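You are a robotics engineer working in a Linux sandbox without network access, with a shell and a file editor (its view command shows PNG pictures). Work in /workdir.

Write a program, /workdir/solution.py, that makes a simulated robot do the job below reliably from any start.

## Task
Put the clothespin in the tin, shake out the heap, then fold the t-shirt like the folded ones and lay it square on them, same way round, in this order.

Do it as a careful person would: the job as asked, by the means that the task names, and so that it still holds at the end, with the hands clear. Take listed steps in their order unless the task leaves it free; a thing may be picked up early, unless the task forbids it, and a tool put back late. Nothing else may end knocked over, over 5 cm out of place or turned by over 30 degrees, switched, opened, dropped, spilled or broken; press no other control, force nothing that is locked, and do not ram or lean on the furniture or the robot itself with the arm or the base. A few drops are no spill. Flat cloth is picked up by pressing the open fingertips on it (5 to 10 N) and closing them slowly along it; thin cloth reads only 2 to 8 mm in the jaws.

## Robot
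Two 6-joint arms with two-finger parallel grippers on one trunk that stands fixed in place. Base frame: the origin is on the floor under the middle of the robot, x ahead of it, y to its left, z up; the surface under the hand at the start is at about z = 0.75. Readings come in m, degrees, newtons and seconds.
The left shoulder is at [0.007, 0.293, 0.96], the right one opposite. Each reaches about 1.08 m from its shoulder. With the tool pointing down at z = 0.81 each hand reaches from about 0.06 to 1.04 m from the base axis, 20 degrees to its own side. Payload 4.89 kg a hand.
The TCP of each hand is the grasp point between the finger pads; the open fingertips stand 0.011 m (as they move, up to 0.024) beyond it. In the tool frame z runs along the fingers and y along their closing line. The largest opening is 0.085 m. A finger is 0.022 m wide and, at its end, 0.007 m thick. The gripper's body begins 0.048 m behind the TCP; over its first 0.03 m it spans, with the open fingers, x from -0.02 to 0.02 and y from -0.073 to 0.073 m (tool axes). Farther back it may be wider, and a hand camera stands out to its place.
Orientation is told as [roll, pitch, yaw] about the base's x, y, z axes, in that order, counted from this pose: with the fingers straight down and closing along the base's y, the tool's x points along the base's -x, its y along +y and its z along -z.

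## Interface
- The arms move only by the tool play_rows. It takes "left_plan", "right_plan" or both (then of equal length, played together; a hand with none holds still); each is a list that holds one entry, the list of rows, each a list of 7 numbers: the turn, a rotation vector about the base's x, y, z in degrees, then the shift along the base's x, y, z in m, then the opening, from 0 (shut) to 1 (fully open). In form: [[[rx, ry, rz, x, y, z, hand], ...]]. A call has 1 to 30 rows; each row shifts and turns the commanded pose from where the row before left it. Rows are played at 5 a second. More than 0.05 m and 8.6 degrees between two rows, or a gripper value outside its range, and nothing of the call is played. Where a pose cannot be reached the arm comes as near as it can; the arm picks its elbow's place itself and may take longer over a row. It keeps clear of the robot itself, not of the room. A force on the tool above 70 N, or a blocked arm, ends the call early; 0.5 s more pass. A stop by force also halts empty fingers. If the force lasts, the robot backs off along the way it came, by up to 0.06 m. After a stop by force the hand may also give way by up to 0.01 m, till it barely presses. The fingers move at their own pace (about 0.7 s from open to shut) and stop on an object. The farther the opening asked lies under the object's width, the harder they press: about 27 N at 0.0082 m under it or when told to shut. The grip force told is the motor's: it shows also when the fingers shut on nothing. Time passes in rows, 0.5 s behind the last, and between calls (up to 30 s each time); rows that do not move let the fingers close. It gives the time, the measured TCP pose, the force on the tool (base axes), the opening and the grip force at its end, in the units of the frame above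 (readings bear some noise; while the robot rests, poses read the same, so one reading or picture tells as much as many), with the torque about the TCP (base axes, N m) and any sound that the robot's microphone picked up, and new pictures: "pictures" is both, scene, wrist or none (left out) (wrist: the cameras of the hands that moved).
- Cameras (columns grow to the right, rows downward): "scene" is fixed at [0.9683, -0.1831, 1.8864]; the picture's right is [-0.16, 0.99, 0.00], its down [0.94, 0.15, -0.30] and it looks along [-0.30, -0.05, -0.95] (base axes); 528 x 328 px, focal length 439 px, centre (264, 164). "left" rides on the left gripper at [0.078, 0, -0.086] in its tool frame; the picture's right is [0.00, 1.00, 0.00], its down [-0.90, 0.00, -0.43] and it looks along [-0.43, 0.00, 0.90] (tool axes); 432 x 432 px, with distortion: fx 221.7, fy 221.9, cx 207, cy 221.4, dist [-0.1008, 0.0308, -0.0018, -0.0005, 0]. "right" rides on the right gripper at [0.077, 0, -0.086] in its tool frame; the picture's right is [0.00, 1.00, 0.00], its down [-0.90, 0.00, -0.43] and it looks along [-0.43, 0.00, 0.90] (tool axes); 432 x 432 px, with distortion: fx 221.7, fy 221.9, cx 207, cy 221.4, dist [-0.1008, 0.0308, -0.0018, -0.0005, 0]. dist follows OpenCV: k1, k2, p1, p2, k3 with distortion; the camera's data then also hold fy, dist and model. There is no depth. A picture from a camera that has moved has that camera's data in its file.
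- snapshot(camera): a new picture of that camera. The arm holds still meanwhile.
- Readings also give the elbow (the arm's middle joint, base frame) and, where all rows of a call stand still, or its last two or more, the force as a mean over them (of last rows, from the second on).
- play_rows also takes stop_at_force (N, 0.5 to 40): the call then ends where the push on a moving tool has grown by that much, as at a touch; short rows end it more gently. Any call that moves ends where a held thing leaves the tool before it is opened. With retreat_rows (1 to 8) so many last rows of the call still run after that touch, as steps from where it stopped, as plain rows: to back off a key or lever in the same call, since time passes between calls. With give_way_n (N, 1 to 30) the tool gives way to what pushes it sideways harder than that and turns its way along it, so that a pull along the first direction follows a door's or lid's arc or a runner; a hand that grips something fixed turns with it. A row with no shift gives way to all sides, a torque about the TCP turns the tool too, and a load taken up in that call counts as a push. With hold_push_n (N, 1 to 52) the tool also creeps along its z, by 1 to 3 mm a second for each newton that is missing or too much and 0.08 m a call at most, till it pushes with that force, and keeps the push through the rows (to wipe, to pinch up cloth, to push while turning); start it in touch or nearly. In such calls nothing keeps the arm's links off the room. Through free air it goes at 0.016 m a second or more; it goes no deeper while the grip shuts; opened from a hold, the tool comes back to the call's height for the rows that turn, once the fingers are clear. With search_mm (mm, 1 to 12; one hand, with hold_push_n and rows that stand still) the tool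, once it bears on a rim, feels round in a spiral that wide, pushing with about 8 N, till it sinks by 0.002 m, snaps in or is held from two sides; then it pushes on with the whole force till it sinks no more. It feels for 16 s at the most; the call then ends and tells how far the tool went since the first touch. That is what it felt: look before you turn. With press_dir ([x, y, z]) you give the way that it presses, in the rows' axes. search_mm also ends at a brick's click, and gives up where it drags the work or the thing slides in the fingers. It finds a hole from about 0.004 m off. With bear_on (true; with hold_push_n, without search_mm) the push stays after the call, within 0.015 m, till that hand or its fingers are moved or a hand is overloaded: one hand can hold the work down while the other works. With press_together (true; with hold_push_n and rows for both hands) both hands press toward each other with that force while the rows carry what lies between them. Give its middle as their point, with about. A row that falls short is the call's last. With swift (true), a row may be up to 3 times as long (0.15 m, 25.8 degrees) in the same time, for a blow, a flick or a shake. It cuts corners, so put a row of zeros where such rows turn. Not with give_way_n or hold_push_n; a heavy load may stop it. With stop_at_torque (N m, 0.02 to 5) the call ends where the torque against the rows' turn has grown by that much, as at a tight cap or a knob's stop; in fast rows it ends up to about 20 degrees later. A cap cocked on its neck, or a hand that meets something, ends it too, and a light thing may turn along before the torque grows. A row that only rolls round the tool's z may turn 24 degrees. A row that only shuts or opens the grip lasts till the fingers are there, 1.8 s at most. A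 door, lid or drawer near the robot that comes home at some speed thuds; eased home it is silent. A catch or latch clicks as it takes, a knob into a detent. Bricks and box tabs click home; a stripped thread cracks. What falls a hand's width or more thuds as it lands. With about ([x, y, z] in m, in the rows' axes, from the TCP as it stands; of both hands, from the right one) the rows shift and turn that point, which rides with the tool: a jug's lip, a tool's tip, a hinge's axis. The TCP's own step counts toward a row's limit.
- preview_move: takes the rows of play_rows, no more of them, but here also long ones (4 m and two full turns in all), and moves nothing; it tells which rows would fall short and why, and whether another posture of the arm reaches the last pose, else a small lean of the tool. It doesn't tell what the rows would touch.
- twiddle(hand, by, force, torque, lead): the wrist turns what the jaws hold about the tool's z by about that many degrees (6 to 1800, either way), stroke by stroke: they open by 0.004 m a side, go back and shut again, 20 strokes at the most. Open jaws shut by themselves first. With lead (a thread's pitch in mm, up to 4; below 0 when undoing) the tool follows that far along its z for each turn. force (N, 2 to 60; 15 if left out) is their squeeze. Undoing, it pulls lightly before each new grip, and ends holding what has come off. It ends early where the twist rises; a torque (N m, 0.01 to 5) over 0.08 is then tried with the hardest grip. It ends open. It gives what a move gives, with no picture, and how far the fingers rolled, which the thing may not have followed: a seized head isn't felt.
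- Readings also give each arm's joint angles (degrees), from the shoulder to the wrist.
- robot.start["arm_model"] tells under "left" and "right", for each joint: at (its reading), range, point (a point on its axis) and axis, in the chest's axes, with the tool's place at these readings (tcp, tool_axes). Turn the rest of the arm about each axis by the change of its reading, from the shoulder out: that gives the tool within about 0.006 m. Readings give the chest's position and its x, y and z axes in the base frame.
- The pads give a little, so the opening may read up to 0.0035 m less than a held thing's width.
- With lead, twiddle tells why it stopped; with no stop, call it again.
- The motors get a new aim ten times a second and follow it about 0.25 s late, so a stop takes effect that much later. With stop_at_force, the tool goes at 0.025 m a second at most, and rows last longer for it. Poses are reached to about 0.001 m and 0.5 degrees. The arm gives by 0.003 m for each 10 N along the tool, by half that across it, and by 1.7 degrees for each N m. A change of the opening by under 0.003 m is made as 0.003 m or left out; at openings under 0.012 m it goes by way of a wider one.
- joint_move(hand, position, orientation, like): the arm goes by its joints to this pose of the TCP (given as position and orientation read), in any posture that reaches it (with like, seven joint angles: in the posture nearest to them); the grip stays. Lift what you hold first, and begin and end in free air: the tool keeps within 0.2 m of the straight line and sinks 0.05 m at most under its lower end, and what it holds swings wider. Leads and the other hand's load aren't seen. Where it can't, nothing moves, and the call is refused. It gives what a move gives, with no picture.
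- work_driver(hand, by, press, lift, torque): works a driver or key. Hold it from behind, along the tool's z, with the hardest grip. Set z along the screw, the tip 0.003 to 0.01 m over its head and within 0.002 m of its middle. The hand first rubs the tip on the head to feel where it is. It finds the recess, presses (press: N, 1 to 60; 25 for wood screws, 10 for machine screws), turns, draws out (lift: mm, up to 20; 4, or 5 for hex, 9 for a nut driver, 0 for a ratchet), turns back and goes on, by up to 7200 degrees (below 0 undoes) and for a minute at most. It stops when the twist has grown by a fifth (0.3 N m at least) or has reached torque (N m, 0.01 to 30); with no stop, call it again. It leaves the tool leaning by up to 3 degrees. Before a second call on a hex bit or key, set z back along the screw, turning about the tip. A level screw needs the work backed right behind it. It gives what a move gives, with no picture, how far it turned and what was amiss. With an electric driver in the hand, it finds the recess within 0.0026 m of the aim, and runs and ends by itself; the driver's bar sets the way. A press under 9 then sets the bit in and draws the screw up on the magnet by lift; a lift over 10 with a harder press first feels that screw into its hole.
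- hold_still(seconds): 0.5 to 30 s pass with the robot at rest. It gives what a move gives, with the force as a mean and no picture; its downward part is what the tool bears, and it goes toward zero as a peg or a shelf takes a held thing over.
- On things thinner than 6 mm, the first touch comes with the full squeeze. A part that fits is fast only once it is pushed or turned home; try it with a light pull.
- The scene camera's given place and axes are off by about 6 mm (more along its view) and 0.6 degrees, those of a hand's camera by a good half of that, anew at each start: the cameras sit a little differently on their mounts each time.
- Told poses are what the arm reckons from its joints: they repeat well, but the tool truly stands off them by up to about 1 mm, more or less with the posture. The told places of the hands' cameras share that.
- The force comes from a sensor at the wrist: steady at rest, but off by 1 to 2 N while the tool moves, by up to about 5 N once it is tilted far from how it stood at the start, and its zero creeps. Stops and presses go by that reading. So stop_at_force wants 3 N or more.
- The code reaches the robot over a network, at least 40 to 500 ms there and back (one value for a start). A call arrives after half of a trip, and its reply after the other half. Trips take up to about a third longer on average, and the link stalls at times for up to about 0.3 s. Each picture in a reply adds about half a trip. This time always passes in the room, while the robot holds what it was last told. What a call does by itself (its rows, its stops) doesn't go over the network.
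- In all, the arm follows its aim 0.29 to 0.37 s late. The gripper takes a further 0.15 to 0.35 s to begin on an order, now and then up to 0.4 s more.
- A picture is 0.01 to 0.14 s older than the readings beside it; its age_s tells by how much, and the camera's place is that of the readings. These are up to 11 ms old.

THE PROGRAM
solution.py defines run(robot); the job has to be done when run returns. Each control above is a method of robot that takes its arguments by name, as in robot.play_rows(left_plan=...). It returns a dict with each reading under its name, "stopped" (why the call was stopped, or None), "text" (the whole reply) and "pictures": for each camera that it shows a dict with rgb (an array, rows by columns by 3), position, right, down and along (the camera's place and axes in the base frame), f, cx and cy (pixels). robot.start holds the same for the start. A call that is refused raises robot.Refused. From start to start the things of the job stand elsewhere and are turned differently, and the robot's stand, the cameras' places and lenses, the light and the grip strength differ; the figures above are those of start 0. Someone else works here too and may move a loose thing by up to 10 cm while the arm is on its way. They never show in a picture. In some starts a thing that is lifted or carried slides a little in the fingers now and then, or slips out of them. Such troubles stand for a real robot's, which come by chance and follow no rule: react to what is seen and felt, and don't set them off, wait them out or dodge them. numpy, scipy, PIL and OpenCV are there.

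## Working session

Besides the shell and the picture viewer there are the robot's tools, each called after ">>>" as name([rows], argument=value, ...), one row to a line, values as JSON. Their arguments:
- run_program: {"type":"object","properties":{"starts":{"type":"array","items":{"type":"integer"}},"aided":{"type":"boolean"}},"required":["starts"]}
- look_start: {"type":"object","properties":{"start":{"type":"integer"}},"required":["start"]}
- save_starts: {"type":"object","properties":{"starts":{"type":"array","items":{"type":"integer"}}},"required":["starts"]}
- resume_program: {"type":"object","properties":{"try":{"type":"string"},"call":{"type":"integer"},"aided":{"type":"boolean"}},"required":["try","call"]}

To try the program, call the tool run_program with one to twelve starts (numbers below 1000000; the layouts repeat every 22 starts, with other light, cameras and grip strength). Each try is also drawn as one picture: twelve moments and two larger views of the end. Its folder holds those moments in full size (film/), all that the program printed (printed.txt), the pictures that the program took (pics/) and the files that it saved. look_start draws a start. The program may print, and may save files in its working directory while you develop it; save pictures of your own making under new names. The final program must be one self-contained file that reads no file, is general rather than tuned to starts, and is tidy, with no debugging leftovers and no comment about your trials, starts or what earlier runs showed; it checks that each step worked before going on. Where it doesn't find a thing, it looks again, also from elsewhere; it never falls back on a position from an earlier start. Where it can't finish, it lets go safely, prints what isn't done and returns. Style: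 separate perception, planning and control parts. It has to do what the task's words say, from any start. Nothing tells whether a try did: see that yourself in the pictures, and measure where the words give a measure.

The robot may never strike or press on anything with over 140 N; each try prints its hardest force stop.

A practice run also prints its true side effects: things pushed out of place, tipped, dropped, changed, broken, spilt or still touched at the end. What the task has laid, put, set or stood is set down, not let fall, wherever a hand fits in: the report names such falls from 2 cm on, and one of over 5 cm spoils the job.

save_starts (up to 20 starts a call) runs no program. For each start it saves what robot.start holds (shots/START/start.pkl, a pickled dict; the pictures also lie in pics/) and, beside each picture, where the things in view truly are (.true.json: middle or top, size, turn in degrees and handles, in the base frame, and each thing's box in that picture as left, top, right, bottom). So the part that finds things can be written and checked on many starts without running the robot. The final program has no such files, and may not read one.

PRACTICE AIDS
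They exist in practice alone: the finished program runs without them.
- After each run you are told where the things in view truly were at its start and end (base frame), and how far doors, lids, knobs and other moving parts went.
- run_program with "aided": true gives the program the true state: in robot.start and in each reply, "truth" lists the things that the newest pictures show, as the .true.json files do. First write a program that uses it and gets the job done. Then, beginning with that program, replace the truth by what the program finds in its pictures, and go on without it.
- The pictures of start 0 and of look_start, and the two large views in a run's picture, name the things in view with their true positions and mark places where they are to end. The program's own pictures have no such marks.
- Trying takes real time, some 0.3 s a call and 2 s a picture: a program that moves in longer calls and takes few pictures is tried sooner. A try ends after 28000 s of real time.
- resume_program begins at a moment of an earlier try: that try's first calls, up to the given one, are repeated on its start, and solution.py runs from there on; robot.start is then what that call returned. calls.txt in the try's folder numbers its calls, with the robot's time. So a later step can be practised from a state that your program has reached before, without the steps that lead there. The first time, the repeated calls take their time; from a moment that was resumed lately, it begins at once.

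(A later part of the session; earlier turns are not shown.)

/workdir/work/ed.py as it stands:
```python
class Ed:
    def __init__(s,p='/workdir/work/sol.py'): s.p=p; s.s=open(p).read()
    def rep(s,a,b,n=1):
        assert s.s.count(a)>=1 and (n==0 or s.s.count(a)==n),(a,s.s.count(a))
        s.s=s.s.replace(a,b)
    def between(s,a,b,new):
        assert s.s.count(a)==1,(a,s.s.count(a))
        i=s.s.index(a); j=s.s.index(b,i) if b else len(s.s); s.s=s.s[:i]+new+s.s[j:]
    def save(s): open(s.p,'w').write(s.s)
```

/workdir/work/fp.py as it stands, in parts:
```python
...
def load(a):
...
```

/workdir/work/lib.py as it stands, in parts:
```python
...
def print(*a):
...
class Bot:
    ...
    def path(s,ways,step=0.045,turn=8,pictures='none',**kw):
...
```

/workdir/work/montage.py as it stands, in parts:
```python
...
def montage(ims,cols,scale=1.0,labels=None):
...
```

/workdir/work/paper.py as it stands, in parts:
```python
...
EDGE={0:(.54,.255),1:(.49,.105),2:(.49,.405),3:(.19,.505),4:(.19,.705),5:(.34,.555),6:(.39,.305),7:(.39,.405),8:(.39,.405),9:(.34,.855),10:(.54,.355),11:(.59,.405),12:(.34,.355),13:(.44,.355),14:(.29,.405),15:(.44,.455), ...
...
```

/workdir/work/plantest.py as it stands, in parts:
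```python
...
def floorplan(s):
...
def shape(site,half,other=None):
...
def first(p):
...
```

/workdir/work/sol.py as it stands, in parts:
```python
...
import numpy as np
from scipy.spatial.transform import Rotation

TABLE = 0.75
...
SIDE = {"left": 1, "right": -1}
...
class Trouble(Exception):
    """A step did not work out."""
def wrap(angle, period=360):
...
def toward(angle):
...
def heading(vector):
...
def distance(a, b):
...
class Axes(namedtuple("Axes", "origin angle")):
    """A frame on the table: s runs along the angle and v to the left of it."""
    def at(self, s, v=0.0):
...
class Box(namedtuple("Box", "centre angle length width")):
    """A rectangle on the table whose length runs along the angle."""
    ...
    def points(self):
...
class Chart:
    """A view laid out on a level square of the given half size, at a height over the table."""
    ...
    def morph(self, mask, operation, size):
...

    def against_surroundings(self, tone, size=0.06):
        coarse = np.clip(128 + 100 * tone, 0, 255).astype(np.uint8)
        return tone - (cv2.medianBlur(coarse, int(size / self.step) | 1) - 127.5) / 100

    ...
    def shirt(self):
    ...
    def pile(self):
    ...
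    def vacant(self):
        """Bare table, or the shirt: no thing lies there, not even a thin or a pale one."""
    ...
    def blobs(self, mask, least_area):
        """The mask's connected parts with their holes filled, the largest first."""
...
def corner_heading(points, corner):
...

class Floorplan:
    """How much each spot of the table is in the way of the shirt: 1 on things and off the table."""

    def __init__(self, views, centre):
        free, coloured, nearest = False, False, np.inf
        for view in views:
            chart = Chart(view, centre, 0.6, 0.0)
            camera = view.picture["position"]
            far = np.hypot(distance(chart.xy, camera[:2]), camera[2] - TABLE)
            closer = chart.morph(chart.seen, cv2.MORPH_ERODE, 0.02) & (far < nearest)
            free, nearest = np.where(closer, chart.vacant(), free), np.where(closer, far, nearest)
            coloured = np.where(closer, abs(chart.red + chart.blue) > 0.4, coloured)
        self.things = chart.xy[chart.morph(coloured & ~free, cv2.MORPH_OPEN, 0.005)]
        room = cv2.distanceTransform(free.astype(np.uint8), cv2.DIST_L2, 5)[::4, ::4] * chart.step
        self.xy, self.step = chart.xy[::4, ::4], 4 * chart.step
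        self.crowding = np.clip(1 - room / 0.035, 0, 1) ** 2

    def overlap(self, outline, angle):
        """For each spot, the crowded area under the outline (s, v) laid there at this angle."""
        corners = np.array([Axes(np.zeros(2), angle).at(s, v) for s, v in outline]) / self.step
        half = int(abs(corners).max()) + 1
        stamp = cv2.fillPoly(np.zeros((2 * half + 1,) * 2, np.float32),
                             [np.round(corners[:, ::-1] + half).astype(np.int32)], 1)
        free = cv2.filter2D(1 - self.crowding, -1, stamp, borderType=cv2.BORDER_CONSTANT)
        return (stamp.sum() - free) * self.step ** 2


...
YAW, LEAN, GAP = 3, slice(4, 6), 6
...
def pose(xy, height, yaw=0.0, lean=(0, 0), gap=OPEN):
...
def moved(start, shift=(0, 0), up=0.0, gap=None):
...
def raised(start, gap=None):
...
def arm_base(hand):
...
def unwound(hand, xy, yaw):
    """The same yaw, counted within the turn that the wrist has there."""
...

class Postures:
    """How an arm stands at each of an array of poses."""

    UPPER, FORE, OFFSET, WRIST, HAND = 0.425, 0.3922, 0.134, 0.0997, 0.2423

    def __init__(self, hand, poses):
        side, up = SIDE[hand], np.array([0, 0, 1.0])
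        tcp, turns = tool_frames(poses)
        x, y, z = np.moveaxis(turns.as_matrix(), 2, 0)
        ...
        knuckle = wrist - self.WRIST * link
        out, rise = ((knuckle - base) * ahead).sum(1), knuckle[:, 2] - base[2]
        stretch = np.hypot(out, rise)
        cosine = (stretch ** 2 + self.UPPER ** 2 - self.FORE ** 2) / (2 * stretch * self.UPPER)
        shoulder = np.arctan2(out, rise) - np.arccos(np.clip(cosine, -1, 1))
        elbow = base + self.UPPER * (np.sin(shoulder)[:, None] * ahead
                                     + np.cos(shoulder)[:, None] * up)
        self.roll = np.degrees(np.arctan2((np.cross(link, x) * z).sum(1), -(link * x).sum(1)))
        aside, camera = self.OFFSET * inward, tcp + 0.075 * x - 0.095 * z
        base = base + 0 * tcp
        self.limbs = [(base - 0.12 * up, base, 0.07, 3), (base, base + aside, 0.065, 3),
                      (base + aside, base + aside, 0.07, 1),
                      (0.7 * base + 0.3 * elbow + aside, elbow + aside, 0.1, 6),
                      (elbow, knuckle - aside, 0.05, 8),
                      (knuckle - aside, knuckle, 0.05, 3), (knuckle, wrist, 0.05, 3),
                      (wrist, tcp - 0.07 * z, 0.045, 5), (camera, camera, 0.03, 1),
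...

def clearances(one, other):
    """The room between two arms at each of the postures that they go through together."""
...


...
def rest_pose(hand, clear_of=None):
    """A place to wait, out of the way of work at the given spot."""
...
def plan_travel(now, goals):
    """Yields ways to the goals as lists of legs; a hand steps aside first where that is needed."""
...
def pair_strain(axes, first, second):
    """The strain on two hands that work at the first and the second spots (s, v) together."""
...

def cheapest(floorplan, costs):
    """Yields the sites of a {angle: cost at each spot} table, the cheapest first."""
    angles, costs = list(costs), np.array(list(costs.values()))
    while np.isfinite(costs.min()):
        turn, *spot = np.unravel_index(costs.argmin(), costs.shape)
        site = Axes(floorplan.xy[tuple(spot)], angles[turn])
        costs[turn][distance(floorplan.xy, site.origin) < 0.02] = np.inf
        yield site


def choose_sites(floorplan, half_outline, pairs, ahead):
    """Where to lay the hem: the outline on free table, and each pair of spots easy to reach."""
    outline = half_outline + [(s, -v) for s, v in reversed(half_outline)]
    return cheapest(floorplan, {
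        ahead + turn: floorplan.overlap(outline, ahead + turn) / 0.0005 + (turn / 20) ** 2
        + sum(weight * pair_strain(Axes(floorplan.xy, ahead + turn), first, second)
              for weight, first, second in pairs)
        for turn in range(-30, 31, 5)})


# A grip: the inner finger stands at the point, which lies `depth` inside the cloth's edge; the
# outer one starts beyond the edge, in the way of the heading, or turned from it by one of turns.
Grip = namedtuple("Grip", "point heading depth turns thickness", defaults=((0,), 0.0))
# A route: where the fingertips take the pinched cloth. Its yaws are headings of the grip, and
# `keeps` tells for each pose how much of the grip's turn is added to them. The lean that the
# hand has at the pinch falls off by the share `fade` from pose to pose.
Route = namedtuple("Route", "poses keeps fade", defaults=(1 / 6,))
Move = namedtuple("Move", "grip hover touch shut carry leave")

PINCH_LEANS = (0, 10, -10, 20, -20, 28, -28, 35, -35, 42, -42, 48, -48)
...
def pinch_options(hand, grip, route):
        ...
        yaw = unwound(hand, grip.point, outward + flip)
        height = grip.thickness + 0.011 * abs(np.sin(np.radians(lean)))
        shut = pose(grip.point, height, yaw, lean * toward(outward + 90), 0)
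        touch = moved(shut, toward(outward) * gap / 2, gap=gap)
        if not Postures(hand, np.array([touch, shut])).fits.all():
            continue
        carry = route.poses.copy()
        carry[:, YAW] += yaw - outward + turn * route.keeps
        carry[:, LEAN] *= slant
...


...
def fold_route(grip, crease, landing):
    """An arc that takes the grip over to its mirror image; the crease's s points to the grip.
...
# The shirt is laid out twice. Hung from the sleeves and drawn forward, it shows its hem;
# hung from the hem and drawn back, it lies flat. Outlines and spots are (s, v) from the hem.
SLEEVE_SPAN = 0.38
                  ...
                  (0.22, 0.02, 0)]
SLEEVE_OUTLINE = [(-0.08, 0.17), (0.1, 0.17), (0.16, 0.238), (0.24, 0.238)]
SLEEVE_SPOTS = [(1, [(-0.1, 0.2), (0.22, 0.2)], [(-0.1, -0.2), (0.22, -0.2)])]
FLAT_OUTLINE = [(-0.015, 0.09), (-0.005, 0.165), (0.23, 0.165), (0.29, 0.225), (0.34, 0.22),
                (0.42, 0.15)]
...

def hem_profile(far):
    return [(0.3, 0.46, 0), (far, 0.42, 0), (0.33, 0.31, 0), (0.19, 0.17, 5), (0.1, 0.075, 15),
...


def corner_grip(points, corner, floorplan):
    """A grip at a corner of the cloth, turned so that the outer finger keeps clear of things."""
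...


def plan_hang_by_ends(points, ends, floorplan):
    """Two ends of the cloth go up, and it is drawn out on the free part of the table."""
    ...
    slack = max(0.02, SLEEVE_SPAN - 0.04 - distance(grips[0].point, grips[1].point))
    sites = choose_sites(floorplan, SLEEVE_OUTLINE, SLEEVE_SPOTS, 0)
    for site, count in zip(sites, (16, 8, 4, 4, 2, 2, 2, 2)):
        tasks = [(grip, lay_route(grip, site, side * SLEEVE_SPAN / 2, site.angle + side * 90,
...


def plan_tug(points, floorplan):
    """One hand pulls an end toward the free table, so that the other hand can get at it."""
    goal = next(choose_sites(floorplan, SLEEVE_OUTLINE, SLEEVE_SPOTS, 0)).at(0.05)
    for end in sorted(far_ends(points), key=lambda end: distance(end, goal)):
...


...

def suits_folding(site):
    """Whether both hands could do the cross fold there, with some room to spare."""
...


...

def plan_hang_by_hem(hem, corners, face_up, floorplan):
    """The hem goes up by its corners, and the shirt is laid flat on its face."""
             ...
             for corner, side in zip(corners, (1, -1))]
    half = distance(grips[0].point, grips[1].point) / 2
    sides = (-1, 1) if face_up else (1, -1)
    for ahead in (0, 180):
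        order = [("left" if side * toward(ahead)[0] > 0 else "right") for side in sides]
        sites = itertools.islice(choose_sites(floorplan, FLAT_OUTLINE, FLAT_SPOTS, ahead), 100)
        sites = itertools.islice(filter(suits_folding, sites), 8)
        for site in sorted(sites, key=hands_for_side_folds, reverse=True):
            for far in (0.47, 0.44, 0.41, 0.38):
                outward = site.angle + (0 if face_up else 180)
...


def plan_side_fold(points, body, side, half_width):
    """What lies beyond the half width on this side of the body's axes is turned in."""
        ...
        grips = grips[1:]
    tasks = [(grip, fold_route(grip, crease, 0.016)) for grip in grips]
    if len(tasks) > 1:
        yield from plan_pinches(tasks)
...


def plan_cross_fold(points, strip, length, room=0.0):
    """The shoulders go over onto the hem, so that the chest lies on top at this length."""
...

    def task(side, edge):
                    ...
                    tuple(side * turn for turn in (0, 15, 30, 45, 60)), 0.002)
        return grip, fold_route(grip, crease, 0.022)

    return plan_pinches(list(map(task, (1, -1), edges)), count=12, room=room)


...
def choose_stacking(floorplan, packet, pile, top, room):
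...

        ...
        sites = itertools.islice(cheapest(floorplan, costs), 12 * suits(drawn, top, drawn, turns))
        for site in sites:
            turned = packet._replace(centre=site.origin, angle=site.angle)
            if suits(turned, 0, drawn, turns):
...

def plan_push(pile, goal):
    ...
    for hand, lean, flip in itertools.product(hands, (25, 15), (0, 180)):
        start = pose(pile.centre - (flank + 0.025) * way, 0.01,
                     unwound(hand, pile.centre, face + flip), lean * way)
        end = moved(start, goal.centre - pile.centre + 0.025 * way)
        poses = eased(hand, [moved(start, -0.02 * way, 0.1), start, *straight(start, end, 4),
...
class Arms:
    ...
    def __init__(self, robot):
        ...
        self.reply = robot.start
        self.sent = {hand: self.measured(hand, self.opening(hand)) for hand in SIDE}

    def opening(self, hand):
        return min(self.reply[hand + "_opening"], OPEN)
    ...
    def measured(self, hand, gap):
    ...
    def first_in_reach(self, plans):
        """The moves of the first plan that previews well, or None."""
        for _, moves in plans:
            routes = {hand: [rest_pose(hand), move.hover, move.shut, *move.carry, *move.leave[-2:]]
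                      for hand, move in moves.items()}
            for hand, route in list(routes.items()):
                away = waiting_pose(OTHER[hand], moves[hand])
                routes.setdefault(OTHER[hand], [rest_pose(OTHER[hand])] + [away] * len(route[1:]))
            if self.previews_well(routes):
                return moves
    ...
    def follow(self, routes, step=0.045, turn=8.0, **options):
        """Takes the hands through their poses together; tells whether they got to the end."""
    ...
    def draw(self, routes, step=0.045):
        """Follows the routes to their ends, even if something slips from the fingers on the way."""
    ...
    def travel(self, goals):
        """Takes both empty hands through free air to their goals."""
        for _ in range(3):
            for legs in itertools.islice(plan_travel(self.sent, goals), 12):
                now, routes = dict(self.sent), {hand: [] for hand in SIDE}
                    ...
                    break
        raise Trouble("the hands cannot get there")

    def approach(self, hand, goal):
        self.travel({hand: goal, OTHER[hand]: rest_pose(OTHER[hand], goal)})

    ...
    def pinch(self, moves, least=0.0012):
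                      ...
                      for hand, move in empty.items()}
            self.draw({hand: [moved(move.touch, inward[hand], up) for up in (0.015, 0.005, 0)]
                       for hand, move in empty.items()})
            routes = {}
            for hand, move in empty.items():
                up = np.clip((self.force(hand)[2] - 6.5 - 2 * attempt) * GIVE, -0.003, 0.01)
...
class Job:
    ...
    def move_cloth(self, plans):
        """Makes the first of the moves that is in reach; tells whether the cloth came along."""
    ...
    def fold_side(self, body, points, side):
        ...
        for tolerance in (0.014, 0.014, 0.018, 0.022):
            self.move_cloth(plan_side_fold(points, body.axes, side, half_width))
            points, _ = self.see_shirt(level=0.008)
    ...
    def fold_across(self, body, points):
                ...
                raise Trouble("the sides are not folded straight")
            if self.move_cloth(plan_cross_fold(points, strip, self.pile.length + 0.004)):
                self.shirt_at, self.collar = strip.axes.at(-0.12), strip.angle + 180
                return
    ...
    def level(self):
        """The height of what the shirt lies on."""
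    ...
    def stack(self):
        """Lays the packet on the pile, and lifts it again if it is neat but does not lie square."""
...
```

View /workdir/work/o.png

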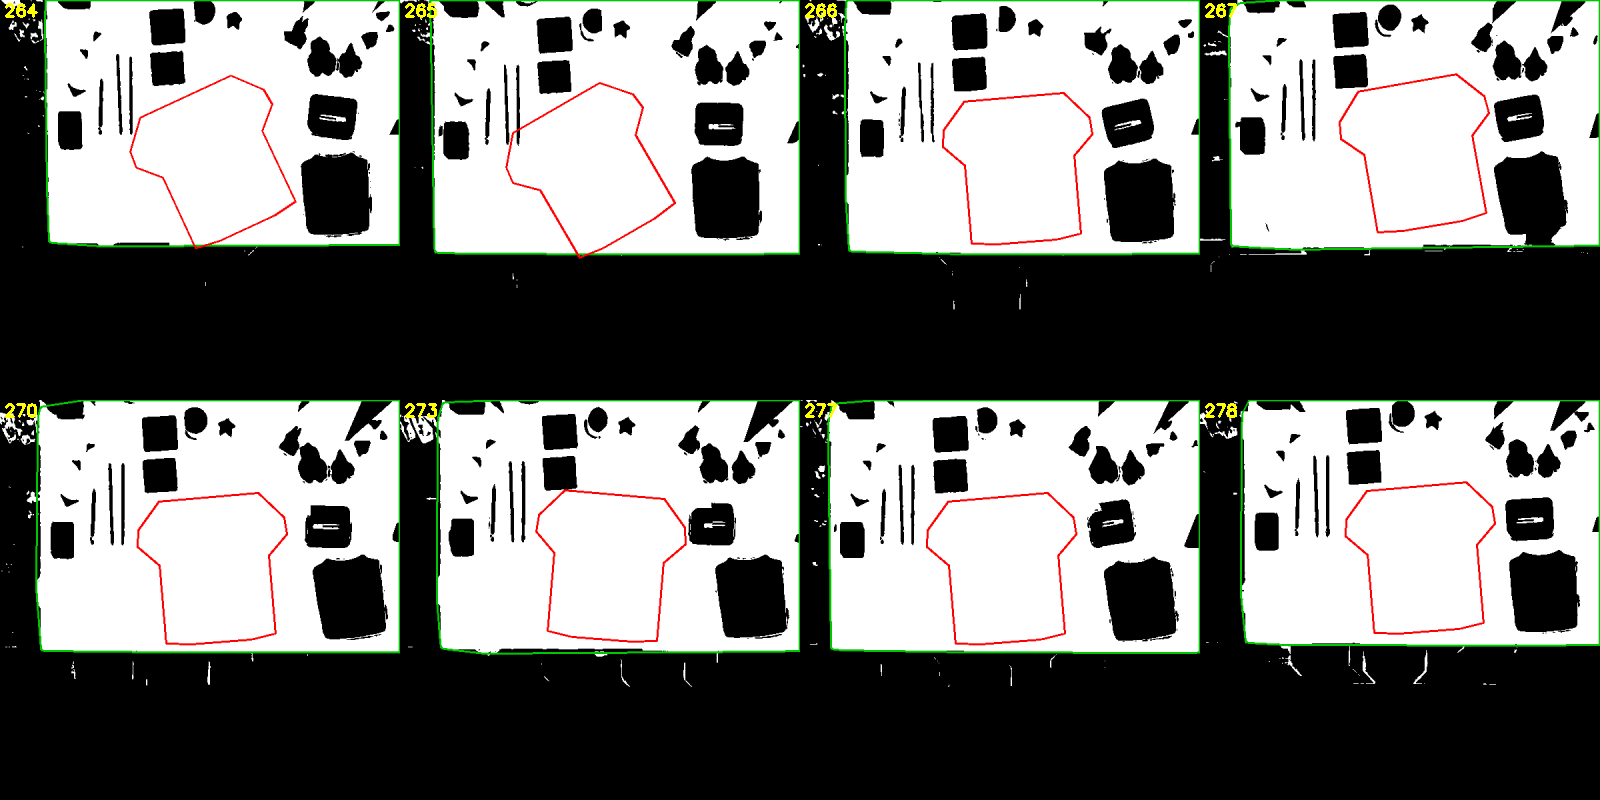

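```bash
cd /workdir/work; python3 - <<'E'
import numpy as np, sol
from sol import *
for h in SIDE:
    for xy in ((0.573,0.224),(0.8,-0.3)):
        P=np.array([pose(xy,0.02,y) for y in (-100,0,100)])
        w=np.array(xy)-arm_base(h); sw=heading(w)+SIDE[h]*np.degrees(np.arcsin(0.134/np.linalg.norm(w)))
        print(h,xy,round(sw),Postures(h,P).roll.round())
E
grep -n "unwound" sol.py; ls -d ../runs/04* ../runs/05* | sed 's/.*runs.//' | awk -F'start' '{print $2%22, $0}' | sort -n | awk '{a[$1]=a[$1]" "$2} END{for(i=0;i<22;i++) print i, a[i]}' | cut -c1-150
```

```text
left (0.573, 0.224) -7 [-93.   7. 107.]
left (0.8, -0.3) -37 [-63.  37. 137.]
right (0.573, 0.224) 42 [-142.  -42.   58.]
right (0.8, -0.3) -1 [-99.   1. 101.]
461:def unwound(hand, xy, yaw):
696:        yaw = unwound(hand, grip.point, outward + flip)
894:        yaw = unwound(hand, packet.centre, packet.angle + flip)
968:                     unwound(hand, pile.centre, face + flip), lean * way)
981:        yaw = unwound(hand, peg.centre, peg.angle + flip)
1025:        yaw = unwound(hand, tip[:2], heading(level.apply([1, 0, 0])))
0  040_start0 041_start176 053_start264
1  040_start1 041_start177 053_start265
2  048_start222 049_start244 050_start244 053_start266
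3  041_start179 053_start267
4  048_start224 050_start224 051_start224
5  048_start225 050_start225 051_start225 052_start225
6  048_start226 051_start226 052_start226 053_start270
7  048_start227
8  041_start184
9  048_start229 049_start251 050_start251 053_start273
10  048_start230 050_start230
11  041_start187 050_start187
12  048_start232
13  049_start233 050_start233 051_start233 053_start277
14  049_start234 051_start234 052_start234 053_start278
15  049_start235 050_start235
16  049_start236 051_start236 052_start236
17 
18 
19  049_start239 051_start239
20  041_start174 042_start174 043_start174 044_start174 045_start174 046_start174 047_start174
21  049_start241 051_start241 052_start241
```

```bash
cd /workdir/work; python3 - <<'E'
from ed import Ed
e=Ed()
# unwinding
e.between("def unwound(hand, xy, yaw):","class Postures:","")
e.rep("""        aside, camera = self.OFFSET""","""        self.yaw = np.degrees(swing) + self.roll
        aside, camera = self.OFFSET""")
e.rep('''def clearances(one, other):''','''def unwound(hand, goal):
    """The same pose, with its yaw counted within the turn that the wrist has there."""
    about = Postures(hand, goal[None]).yaw[0]
    return np.r_[goal[:YAW], about + wrap(goal[YAW] - about), goal[YAW + 1:]]


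def clearances(one, other):''')
e.rep("""        yaw = unwound(hand, grip.point, outward + flip)
        height = grip.thickness + 0.011 * abs(np.sin(np.radians(lean)))
        shut = pose(grip.point, height, yaw, lean * toward(outward + 90), 0)
""","""        height = grip.thickness + 0.011 * abs(np.sin(np.radians(lean)))
        shut = unwound(hand, pose(grip.point, height, outward + flip,
                                  lean * toward(outward + 90), 0))
""")
e.rep("carry[:, YAW] += yaw - outward + turn","carry[:, YAW] += shut[YAW] - outward + turn")
e.rep("""        yaw = unwound(hand, packet.centre, packet.angle + flip)
        start, end = pose(packet.centre, 0, yaw, gap=0.08), pose(goal.centre, 0, yaw + by, gap=0.08)
""","""        start = unwound(hand, pose(packet.centre, 0, packet.angle + flip, gap=0.08))
        end = pose(goal.centre, 0, start[YAW] + by, gap=0.08)
""")
e.rep("""        start = pose(pile.centre - (flank + 0.025) * way, 0.01,
                     unwound(hand, pile.centre, face + flip), lean * way)
""","""        start = unwound(hand, pose(pile.centre - (flank + 0.025) * way, 0.01, face + flip,
                                   lean * way))
""")
e.rep("yaw = unwound(hand, peg.centre, peg.angle + flip)","yaw = unwound(hand, pose(peg.centre, 0, peg.angle + flip))[YAW]")
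e.rep("""        yaw = unwound(hand, tip[:2], heading(level.apply([1, 0, 0])))
        return np.r_[tip, yaw, lean, gap]
""","""        return unwound(hand, np.r_[tip, heading(level.apply([1, 0, 0])), lean, gap])
""")
# floorplan
e.between("class Floorplan:","    def overlap(self",'''class Floorplan:
    """Where the things on the table are, and how much each spot is in the way of the shirt."""

    def __init__(self, views, centre):
        free, nearest = False, np.inf
        for view in views:
            chart = Chart(view, centre, 0.6, 0.0)
            camera = view.picture["position"]
            far = np.hypot(distance(chart.xy, camera[:2]), camera[2] - TABLE)
            closer = chart.morph(chart.seen, cv2.MORPH_ERODE, 0.02) & (far < nearest)
            free, nearest = np.where(closer, chart.vacant(), free), np.where(closer, far, nearest)
        bare = next(chart.blobs(chart.morph(free, cv2.MORPH_OPEN, 0.02), 0.1), None)
        if bare is None:
            raise Trouble("no free table is to be seen")
        table = cv2.fillConvexPoly(np.zeros(bare.shape, np.uint8),
                                   cv2.convexHull(np.argwhere(bare)[:, ::-1].astype(np.int32)), 1)
        inland = cv2.distanceTransform(table, cv2.DIST_L2, 5) * chart.step
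        things = sum(chart.blobs((inland > 0.015) & ~free, 0.00008), np.zeros(bare.shape))
        room = cv2.distanceTransform(np.uint8(things == 0), cv2.DIST_L2, 5) * chart.step
        self.room = RegularGridInterpolator((chart.xy[:, 0, 0], chart.xy[0, :, 1]), room,
                                            bounds_error=False, fill_value=0.1)
        self.xy, self.step = chart.xy[::4, ::4], 4 * chart.step
        self.crowding = sum(weight * np.clip(1 - gap[::4, ::4] / 0.035, 0, 1) ** 2
                            for weight, gap in ((1, inland), (2, room)))

''')
e.rep("from scipy.spatial.transform import Rotation","from scipy.interpolate import RegularGridInterpolator\nfrom scipy.spatial.transform import Rotation")
e.between("def cheapest(floorplan, costs):","# A grip: the inner",'''def cheapest(floorplan, costs):
    """Yields the (cost, site) of a {angle: cost at each spot} table, the cheapest first."""
    angles, costs = list(costs), np.array(list(costs.values()))
    while np.isfinite(costs.min()):
        turn, *spot = np.unravel_index(costs.argmin(), costs.shape)
        site = Axes(floorplan.xy[tuple(spot)], angles[turn])
        yield costs.min(), site
        costs[turn][distance(floorplan.xy, site.origin) < 0.015] = np.inf


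# A spread, in (s, v) from the hem: the left half of the shirt's outline, the spots at which
# fingers come down beside that half, and weighted pairs of spots that both hands work at.
Spread = namedtuple("Spread", "outline fingers pairs")


def choose_sites(floorplan, spread, ahead=0):
    """Where to lay the hem: on free table, with room for the fingers, and easy to reach."""
    def cost(angle):
        sites = Axes(floorplan.xy, angle)
        outline = spread.outline + [(s, -v) for s, v in reversed(spread.outline)]
        rooms = [floorplan.room(sites.at(s, side * v)) for s, v in spread.fingers for side in (1, -1)]
        return (floorplan.overlap(outline, angle) / 0.0005 + ((angle - ahead) / 20) ** 2
                + sum((np.maximum(0.025 - room, 0) / 0.01) ** 2 for room in rooms)
                + sum(weight * pair_strain(sites, *pair) for weight, *pair in spread.pairs))

    return cheapest(floorplan, {angle: cost(angle) for angle in range(ahead - 40, ahead + 41, 5)})


''')
e.between("SLEEVE_OUTLINE = [","def hem_profile",'''HALF_OPEN = Spread([(-0.08, 0.17), (0.1, 0.17), (0.16, 0.238), (0.24, 0.238)], [(0.23, 0.235)],
                   [(1, [(-0.1, 0.2), (0.22, 0.2)], [(-0.1, -0.2), (0.22, -0.2)])])
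FLAT = Spread([(-0.015, 0.09), (-0.005, 0.165), (0.23, 0.165), (0.29, 0.225), (0.34, 0.22),
               (0.42, 0.15), (0.455, 0.07)],
              [(0.02, 0.18), (0.28, 0.238), (0.33, 0.238), (0.445, 0.075)],
              [(1, [(0.03, 0.145), (0.4, 0.145)], [(0.03, -0.145), (0.4, -0.145)]),
               (0.3, [(0.03, 0.135)], [(0.31, 0.195), (0.31, -0.01)]),
               (0.3, [(0.03, -0.135)], [(0.31, -0.195), (0.31, 0.01)]),
               (2, [(0.39, 0.07), (-0.025, 0.07)], [(0.39, -0.07), (-0.025, -0.07)])])


''')
e.rep("# hung from the hem and drawn back, it lies flat. Outlines and spots are (s, v) from the hem.","# hung from the hem and drawn back, it lies flat.")
e.between("def corner_grip(points, corner, floorplan):","def plan_hang_by_ends",'''def clear_of_things(grip, floorplan):
    """The grip with the turns that keep its outer finger off things, moved inward if need be."""
    for inward in np.arange(0, 0.03, 0.005):
        point = grip.point - inward * toward(grip.heading)
        fingers = [[Axes(point, grip.heading + turn).at(grip.depth + 0.022, v)
                    for v in (-0.011, 0, 0.011)] for turn in grip.turns]
        clear = floorplan.room(fingers).min(1) > 0.009
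        if clear.any():
            return grip._replace(point=point, turns=np.array(grip.turns)[clear][:7])
    return grip._replace(point=point)


def corner_grip(points, corner, floorplan):
    outward, depth = corner_heading(points, corner), 0.036
    return clear_of_things(Grip(corner - depth * toward(outward), outward, depth,
                                (0, 15, -15, 30, -30, 45, -45, 60, -60), 0.002), floorplan)


''')
e.rep("""    sites = choose_sites(floorplan, SLEEVE_OUTLINE, SLEEVE_SPOTS, 0)
    for site, count in zip(sites, (16, 8, 4, 4, 2, 2, 2, 2)):""","""    for (_, site), count in zip(choose_sites(floorplan, HALF_OPEN), (16, 8, 4, 4, 2, 2, 2, 2)):""")
e.rep("next(choose_sites(floorplan, SLEEVE_OUTLINE, SLEEVE_SPOTS, 0)).at(","next(choose_sites(floorplan, HALF_OPEN))[1].at(",2)
e.between("def suits_folding(site):","def plan_hang_by_hem",'''def flat_sites(floorplan, ahead):
    """Sites at which both hands can do the cross fold, best those where they fold the sides too."""
    def suits(site):
        strip = Box(site.at(0.215), site.angle, 0.43, 0.175)
        return any(plan_cross_fold(strip.points(), strip, 0.235, floorplan, 0.015))

    def hands(site, side):
        outline = np.array([site.at(s, side * v) for s, v in FLAT.outline])
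        return len(next(plan_side_fold(outline, site, side, 0.08, floorplan), (0, {}))[1])

    choices = itertools.islice(choose_sites(floorplan, FLAT, ahead), 150)
    choices = itertools.islice(((cost, site) for cost, site in choices if suits(site)), 8)
    return [site for _, site in sorted(
        choices, key=lambda choice: choice[0] - 3 * (hands(choice[1], 1) + hands(choice[1], -1)))]


''')
e.rep("""    half = distance(grips[0].point, grips[1].point) / 2
""","""    grips = [clear_of_things(grip, floorplan) for grip in grips]
    half = distance(grips[0].point, grips[1].point) / 2
""")
e.between("        sites = itertools.islice(choose_sites(floorplan, FLAT_OUTLINE","            for far in","        for site in flat_sites(floorplan, ahead):\n")
e.rep("def plan_side_fold(points, body, side, half_width):","def plan_side_fold(points, body, side, half_width, floorplan):")
e.rep("""    tasks = [(grip, fold_route(grip, crease, 0.016)) for grip in grips]
""","""    grips = [clear_of_things(grip, floorplan) for grip in grips]
    tasks = [(grip, fold_route(grip, crease, 0.016)) for grip in grips]
""")
e.rep("def plan_cross_fold(points, strip, length, room=0.0):","def plan_cross_fold(points, strip, length, floorplan, room=0.0):")
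e.rep("""        return grip, fold_route(grip, crease, 0.022)
""","""        grip = clear_of_things(grip, floorplan)
        return grip, fold_route(grip, crease, 0.022)
""")
e.rep("        for site in sites:\n            turned =","        for _, site in sites:\n            turned =")
e.rep("plan_side_fold(points, body.axes, side, half_width))","plan_side_fold(points, body.axes, side, half_width, self.floorplan))")
e.rep("""            if self.move_cloth(plan_cross_fold(points, strip, self.pile.length + 0.004)):
""","""            plans = plan_cross_fold(points, strip, self.pile.length + 0.004, self.floorplan)
            if self.move_cloth(plans):
""")
e.save()
E
cat > sites.py <<'E'
import sys,glob,re,time,pickle,os; sys.path.insert(0,'/workdir/work')
from geo import *; from montage import montage; import sol
from sol import *
from fp import load
from paper import EDGE
RUNS='053_start264 053_start265 053_start266 053_start267 048_start224 048_start225 053_start270 048_start227 041_start184 053_start273 048_start230 041_start187 048_start232 053_start277 053_start278 049_start235 049_start236 049_start239 041_start174 049_start241'.split()
def one(a):
    f,vs,c,p,pc=load(a); t=time.time()
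    room=f.room(np.stack(np.meshgrid(*(np.arange(k-0.5,k+0.5,0.0033) for k in (c[0]+0.15,c[1])),indexing='ij'),-1)); o=np.array([c[0]-0.35,c[1]-0.5])
    im=np.dstack([np.uint8(255*(room>0.0005))]*3).copy()
    def poly(P,col,cl=True): cv2.polylines(im,[np.round((np.array(P)-o)/0.0033)[:,::-1].astype(np.int32)],cl,col,1)
    xe,ye=EDGE[int(a.split('start')[1])%22]; poly([(xe,-2),(xe,ye),(2,ye)],(0,160,0),False)
    ss=flat_sites(f,0); h=next(choose_sites(f,HALF_OPEN))[1]
    poly([h.at(*q) for q in HALF_OPEN.outline+[(s,-v) for s,v in HALF_OPEN.outline[::-1]]],(255,160,0))
    txt=''
    if ss:
        site=ss[0]; poly([site.at(*q) for q in FLAT.outline+[(s,-v) for s,v in FLAT.outline[::-1]]],(0,0,255))
        hands=[len(next(plan_side_fold(np.array([site.at(s, side * v) for s, v in FLAT.outline]), site, side, 0.08, f), (0, {}))[1]) for side in (1,-1)]
        txt='%s %d n%d hands %s rooms %s'%(np.round(site.origin-(xe,ye),3),site.angle,len(ss),hands,[int(1000*f.room(site.at(s,k*v))[0]) for k in (1,-1) for s,v in FLAT.fingers])
    print('L%d'%(int(a.split('start')[1])%22),txt,'%.0fs'%(time.time()-t),flush=True)
    return im[::-1,::-1].copy()
if __name__=='__main__':
    from multiprocessing import Pool
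    runs=[r for r in RUNS if len(sys.argv)<2 or str(int(r.split('start')[1])%22) in sys.argv[1:]]
    ims=Pool(2).map(one,runs)
    cv2.imwrite('/workdir/work/o.png',montage(ims,min(5,len(ims)),1,['L%d'%(int(a.split('start')[1])%22) for a in runs]))
E
cd ..; OMP_NUM_THREADS=1 python3 work/sites.py | sort -V
```

```text
L0 [ 0.029 -0.512] 10 n8 hands [2, 2] rooms [330, 66, 21, 23, 72, 68, 78, 113] 21s
L1 [ 0.042 -0.579] 25 n8 hands [1, 1] rooms [366, 121, 78, 59, 31, 94, 118, 62] 22s
L2 [ 0.037 -0.549] 10 n8 hands [2, 2] rooms [329, 62, 19, 26, 43, 21, 19, 149] 15s
L3 [ 0.064 -0.571] 10 n8 hands [2, 2] rooms [306, 57, 42, 24, 50, 24, 27, 129] 17s
L4 [ 0.115 -0.638] 20 n8 hands [2, 2] rooms [49, 82, 59, 17, 24, 30, 23, 82] 16s
L5 [ 0.041 -0.552] 5 n8 hands [2, 2] rooms [302, 59, 48, 45, 64, 24, 27, 161] 12s
L6 [ 0.053 -0.577] 10 n8 hands [2, 2] rooms [320, 67, 48, 30, 75, 20, 35, 143] 17s
L7 [ 0.057 -0.58 ] 10 n8 hands [2, 2] rooms [153, 61, 44, 27, 32, 18, 31, 143] 15s
L8 [ 0.096 -0.593] 10 n8 hands [2, 2] rooms [131, 73, 64, 51, 52, 17, 34, 106] 16s
L9 [ 0.078 -0.64 ] 25 n8 hands [2, 2] rooms [374, 115, 67, 33, 24, 17, 64, 125] 67s
L10 [ 0.032 -0.561] 10 n8 hands [2, 2] rooms [329, 67, 31, 25, 57, 38, 46, 151] 20s
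L11 [ 0.03 -0.55] 10 n8 hands [2, 2] rooms [19, 67, 23, 32, 78, 28, 36, 150] 22s
L12 [ 0.093 -0.579] 10 n8 hands [2, 2] rooms [105, 54, 46, 29, 47, 14, 32, 104] 18s
L13 [ 0.047 -0.555] 10 n8 hands [2, 2] rooms [315, 57, 30, 17, 96, 18, 24, 149] 19s
L14 [ 0.037 -0.537] 5 n8 hands [2, 2] rooms [303, 49, 32, 32, 80, 22, 23, 158] 20s
L15 [ 0.033 -0.481] -5 n8 hands [2, 2] rooms [266, 23, 28, 43, 54, 24, 52, 174] 16s
L16 [ 0.028 -0.528] 5 n8 hands [2, 2] rooms [308, 42, 18, 20, 48, 19, 19, 163] 15s
L19 [ 0.04  -0.544] 5 n8 hands [2, 2] rooms [301, 48, 34, 32, 56, 27, 29, 160] 15s
L20 [ 0.108 -0.606] 15 n8 hands [1, 2] rooms [82, 64, 50, 19, 20, 6, 34, 93] 80s
L21 [ 0.039 -0.475] -5 n8 hands [2, 2] rooms [256, 21, 25, 36, 50, 22, 11, 169] 11s
```

View /workdir/work/o.png

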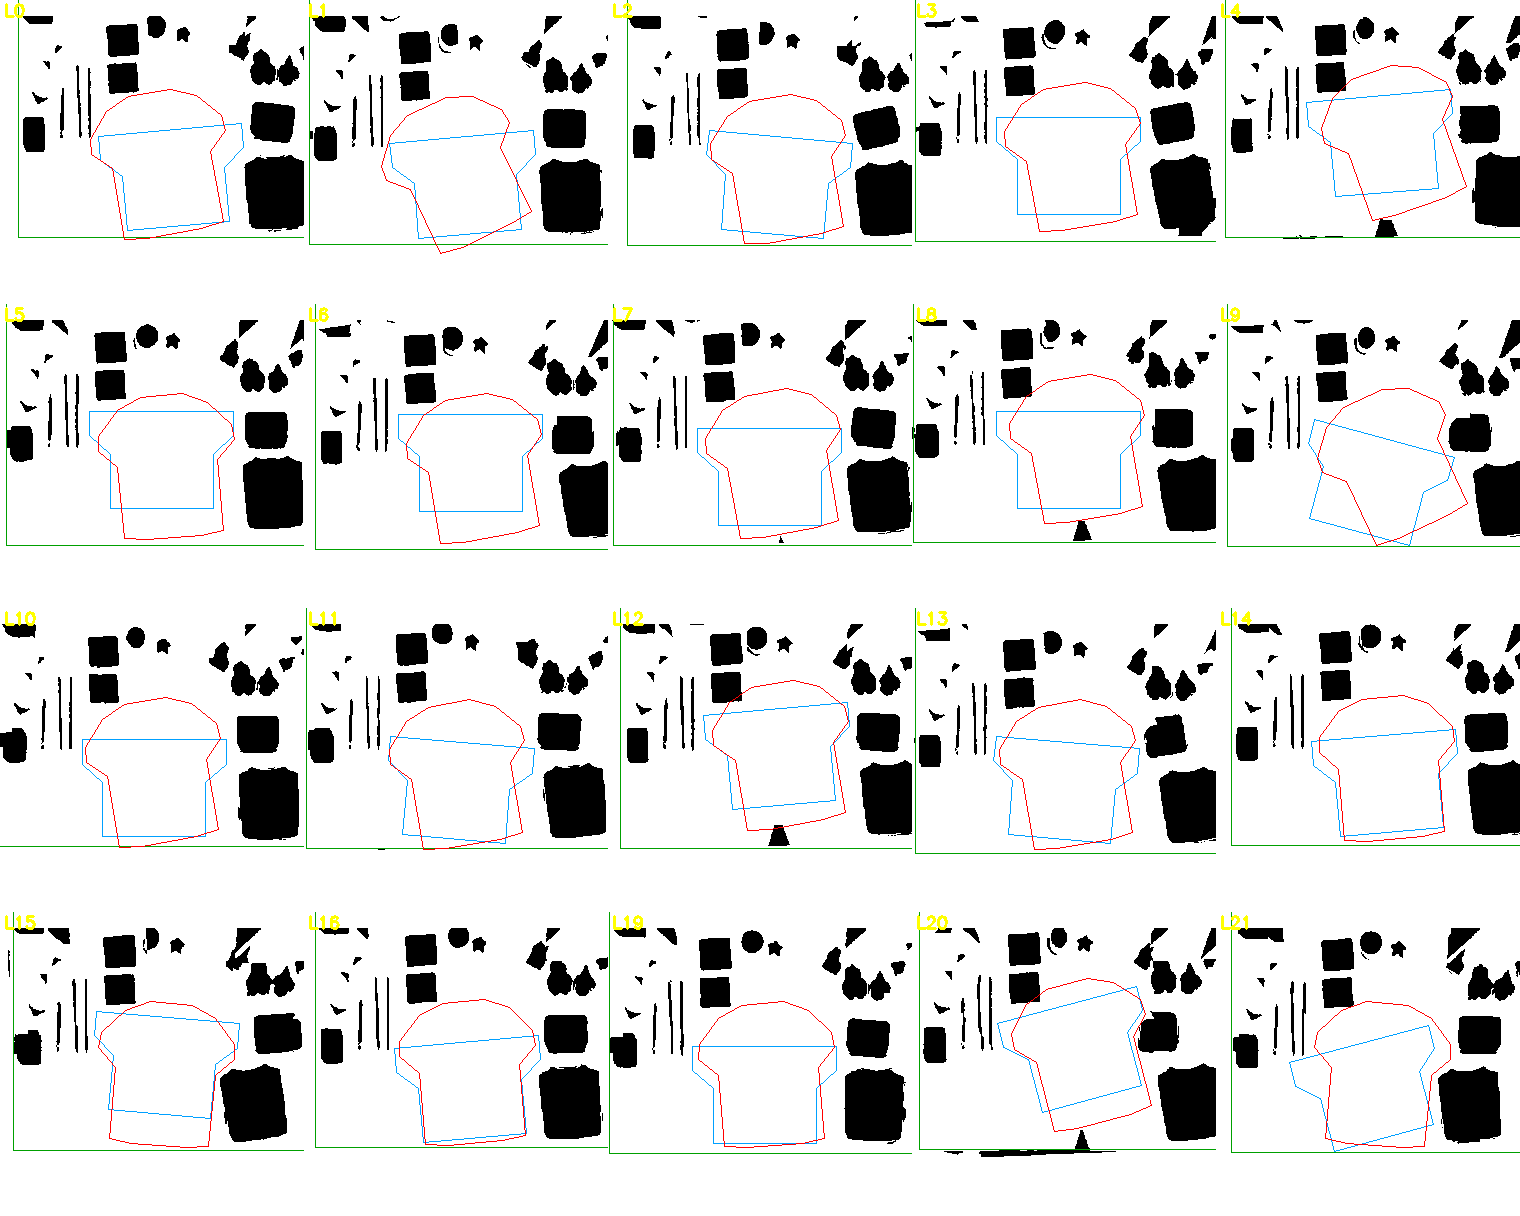

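```bash
cd /workdir/work; python3 - <<'E'
from ed import Ed
e=Ed()
e.between("        inland = cv2.distanceTransform(table","        self.xy, self.step",'''        inland = chart.depth_in(table) - chart.depth_in(table == 0)
        things = chart.blobs((inland > 0.015) & ~free & np.isfinite(nearest), 0.00008)
        room = chart.depth_in(sum(things, np.zeros(bare.shape)) == 0)
        self.room = RegularGridInterpolator((chart.xy[:, 0, 0], chart.xy[0, :, 1]),
                                            np.minimum(room, inland + 0.018),
                                            bounds_error=False, fill_value=0.0)
''')
e.rep('''    def against_surroundings(self''','''    def depth_in(self, mask):
        """How far inside the mask each spot lies."""
        return cv2.distanceTransform(mask.astype(np.uint8), cv2.DIST_L2, 5) * self.step

    def against_surroundings(self''')
e.rep('''    """Where the things on the table are, and how much each spot is in the way of the shirt."""
''','''    """The room that a fingertip has at each spot, and how much the spot is in the shirt's way."""
''')
e.rep("""        shut = unwound(hand, pose(grip.point, height, outward + flip,
                                  lean * toward(outward + 90), 0))
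        touch = moved(shut, toward(outward) * gap / 2, gap=gap)
        if not Postures(hand, np.array([touch, shut])).fits.all():
            continue
""","""        shut = unwound(hand, pose(grip.point, height, outward + flip,
                                  lean * toward(outward + 90), 0))
        touch = moved(shut, toward(outward) * gap / 2, gap=gap)
        if not Postures(hand, np.array([touch, shut])).fits.all():
            continue
""")
# control
e.rep("""        self.sent = {hand: self.measured(hand, self.opening(hand)) for hand in SIDE}
""","""        self.sent = {hand: self.measured(hand, self.opening(hand)) for hand in SIDE}
        self.barred = []    # poses to which a hand could not come down
""")
e.rep("""        for _, moves in plans:
            routes = {hand: [rest_pose(hand), move.hover, move.shut, *move.carry, *move.leave[-2:]]
                      for hand, move in moves.items()}
""","""        for _, moves in plans:
            if any(distance(move.touch[:3], bar[:3]) < 0.01 and distance(move.touch, bar) < 8
                   for move in moves.values() for bar in self.barred):
                continue
            routes = {hand: [rest_pose(hand), move.hover, move.touch, move.shut, *move.carry,
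                             *move.leave[-2:]] for hand, move in moves.items()}
""")
e.rep("""        for _ in range(3):
            for legs in itertools.islice(plan_travel(self.sent, goals), 12):""","""        for _ in range(3):
            for legs in itertools.islice(plan_travel(self.sent, goals), 12):""")
e.rep("""                        return
                    break
        raise Trouble("the hands cannot get there")
""","""                        return
                    break
            else:
                self.go_home()
        raise Trouble("the hands cannot get there")

    def go_home(self):
        \"\"\"Takes the arms by their joints to their rest poses, from wherever they are stuck.\"\"\"
        self.follow({hand: [raised(self.sent[hand])] for hand in SIDE})
        for hand in sorted(SIDE, key=lambda hand: -SIDE[hand] * self.sent[hand][1]):
            self.reply = self.robot.joint_move(
                hand=hand, position=rest_pose(hand)[:3].tolist(), orientation=[0, 0, 0],
                like=list(self.robot.start[hand + "_joint angles"]))
            self.sent[hand] = self.measured(hand, self.opening(hand))
""")
e.rep("""            self.draw({hand: [moved(move.touch, inward[hand], up) for up in (0.015, 0.005, 0)]
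                       for hand, move in empty.items()})
            routes = {}
""","""            if not self.follow({hand: [moved(move.touch, inward[hand], up)
                                       for up in (0.015, 0.005, 0)] for hand, move in empty.items()}):
                highest = max(empty, key=lambda hand: self.sent[hand][2] - empty[hand].touch[2])
                self.barred.append(empty[highest].touch)
                break
            routes = {}
""")
e.save()
E
cd ..; python3 -c "
import pickle,glob
f=glob.glob('shots/*/start.pkl')[0]; d=pickle.load(open(f,'rb')); print([k for k in d], d['left_joint angles'] if 'left_joint angles' in d else None)"; OMP_NUM_THREADS=1 python3 work/sites.py 0 1 4 8 9 11 12 20 21 3| sort -V
```

```text
['stopped', 'text', 't', 'left_position', 'left_orientation', 'left_force', 'left_torque', 'left_opening', 'left_finger_force', 'left_joint angles', 'left_elbow', 'right_position', 'right_orientation', 'right_force', 'right_torque', 'right_opening', 'right_finger_force', 'right_joint angles', 'right_elbow', 'chest position', 'chest axes', 'pictures', 'arm_model'] [-24.3, -5.9, 0.0, 99.3, 93.4, 90.0, -24.3]
L0 [ 0.029 -0.512] 10 n8 hands [2, 2] rooms [44, 66, 21, 23, 72, 68, 78, 113] 20s
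L1 [ 0.05  -0.579] 25 n8 hands [1, 1] rooms [22, 113, 70, 51, 30, 94, 120, 61] 24s
L3 [ 0.064 -0.571] 10 n8 hands [2, 2] rooms [76, 57, 42, 24, 50, 24, 27, 129] 16s
L4 [ 0.083 -0.646] 25 n8 hands [2, 2] rooms [55, 110, 64, 28, 23, 30, 54, 127] 17s
L8 [ 0.04  -0.553] 5 n8 hands [2, 2] rooms [72, 61, 50, 49, 99, 24, 28, 163] 13s
L9 [ 0.078 -0.64 ] 25 n8 hands [2, 2] rooms [50, 115, 67, 33, 24, 17, 64, 125] 56s
L11 [ 0.03 -0.55] 10 n8 hands [2, 2] rooms [19, 67, 23, 32, 78, 28, 36, 150] 18s
L12 [ 0.053 -0.571] 10 n8 hands [2, 2] rooms [68, 59, 38, 22, 62, 20, 31, 143] 21s
L20 [ 0.108 -0.606] 15 n5 hands [1, 2] rooms [82, 64, 50, 19, 20, 6, 34, 93] 272s
L21 [ 0.039 -0.475] -5 n8 hands [2, 2] rooms [95, 21, 25, 36, 50, 22, 11, 169] 26s
```

View /workdir/work/o.png

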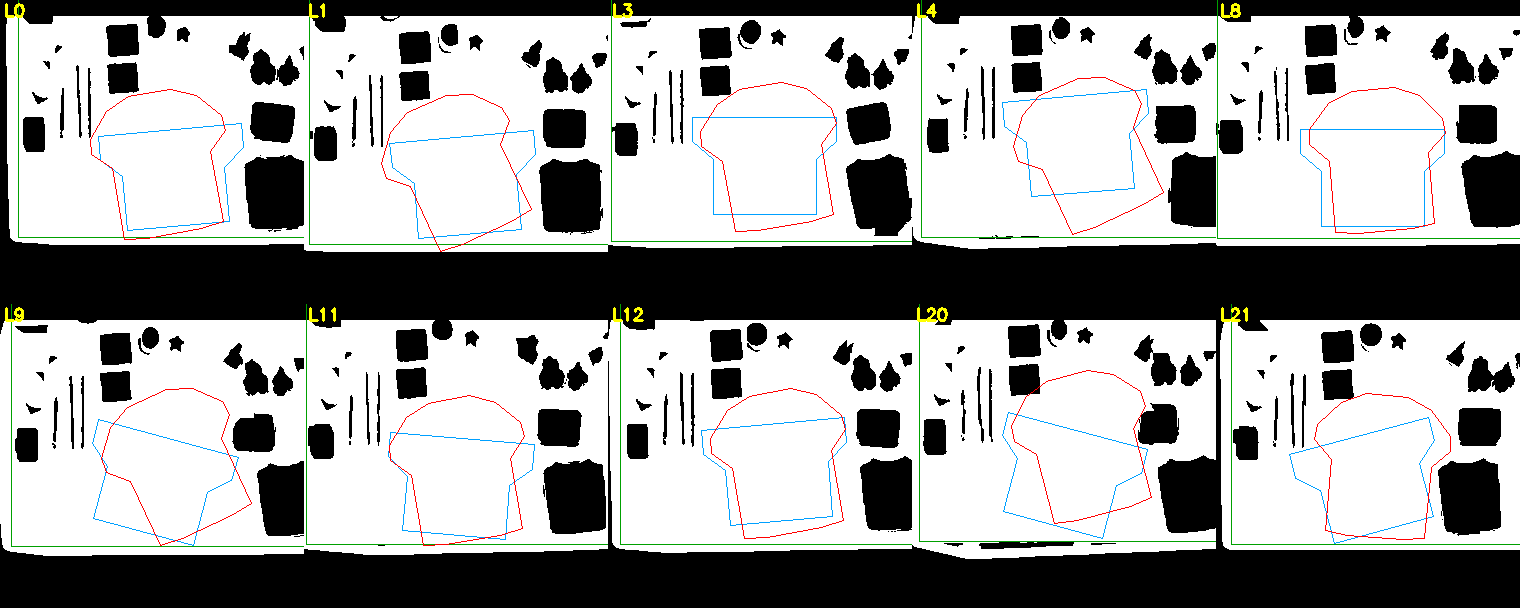

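```bash
cd /workdir; cat > work/suit.py <<'E'
import sys,time; sys.path.insert(0,'/workdir/work')
import sol
from sol import *
class F:
    def room(s,p): return np.full(np.shape(p)[:-1],0.1)
def one(a):
    x,y,ang=a; site=Axes(np.array([x,y]),ang); strip=Box(site.at(0.215),ang,0.43,0.175)
    r=next(plan_cross_fold(strip.points(),strip,0.235,F(),0.015),None)
    if r: return '%4.1f'%r[0]
    r=next(plan_cross_fold(strip.points(),strip,0.235,F(),-0.5),None)
    return ' clr' if r else ' rch'
if __name__=='__main__':
    from multiprocessing import Pool
    P=Pool(2); ys=(0.44,0.4,0.36,0.32,0.28,0.24)
    for ang in (-10,0,10,20):
        print('angle',ang,ys)
        for x in (0.41,0.38,0.35,0.32):
            print(x,*P.map(one,[(x,y,ang) for y in ys]))
E
time OMP_NUM_THREADS=1 python3 work/suit.py
```

```text
angle -10 (0.44, 0.4, 0.36, 0.32, 0.28, 0.24)
0.41  clr  4.3  3.7  3.4  2.9  2.8
0.38  clr  clr  clr  clr  clr  clr
0.35  clr  clr  clr  clr  clr  clr
0.32  clr  rch  clr  clr  clr  clr
angle 0 (0.44, 0.4, 0.36, 0.32, 0.28, 0.24)
0.41  rch  8.9  6.2  5.1  clr  clr
0.38  rch  clr  clr  clr  clr  clr
0.35  clr  clr  clr  clr  clr  clr
0.32  rch  rch  rch  rch  clr  1.2
angle 10 (0.44, 0.4, 0.36, 0.32, 0.28, 0.24)
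0.41  rch  rch  rch  clr  clr  3.4
0.38  rch  rch  clr  clr  clr  2.4
0.35  rch  rch  rch  clr  2.6  1.8
0.32  rch  rch  rch  rch  rch  1.6
angle 20 (0.44, 0.4, 0.36, 0.32, 0.28, 0.24)
0.41  rch  rch  rch  rch  rch  6.7
0.38  rch  rch  rch  rch  7.8  clr
0.35  rch  rch  rch  rch  6.2  4.2
0.32  rch  rch  rch  rch  rch  3.2
real	2m13.035s
user	3m20.971s
sys	0m0.356s
```

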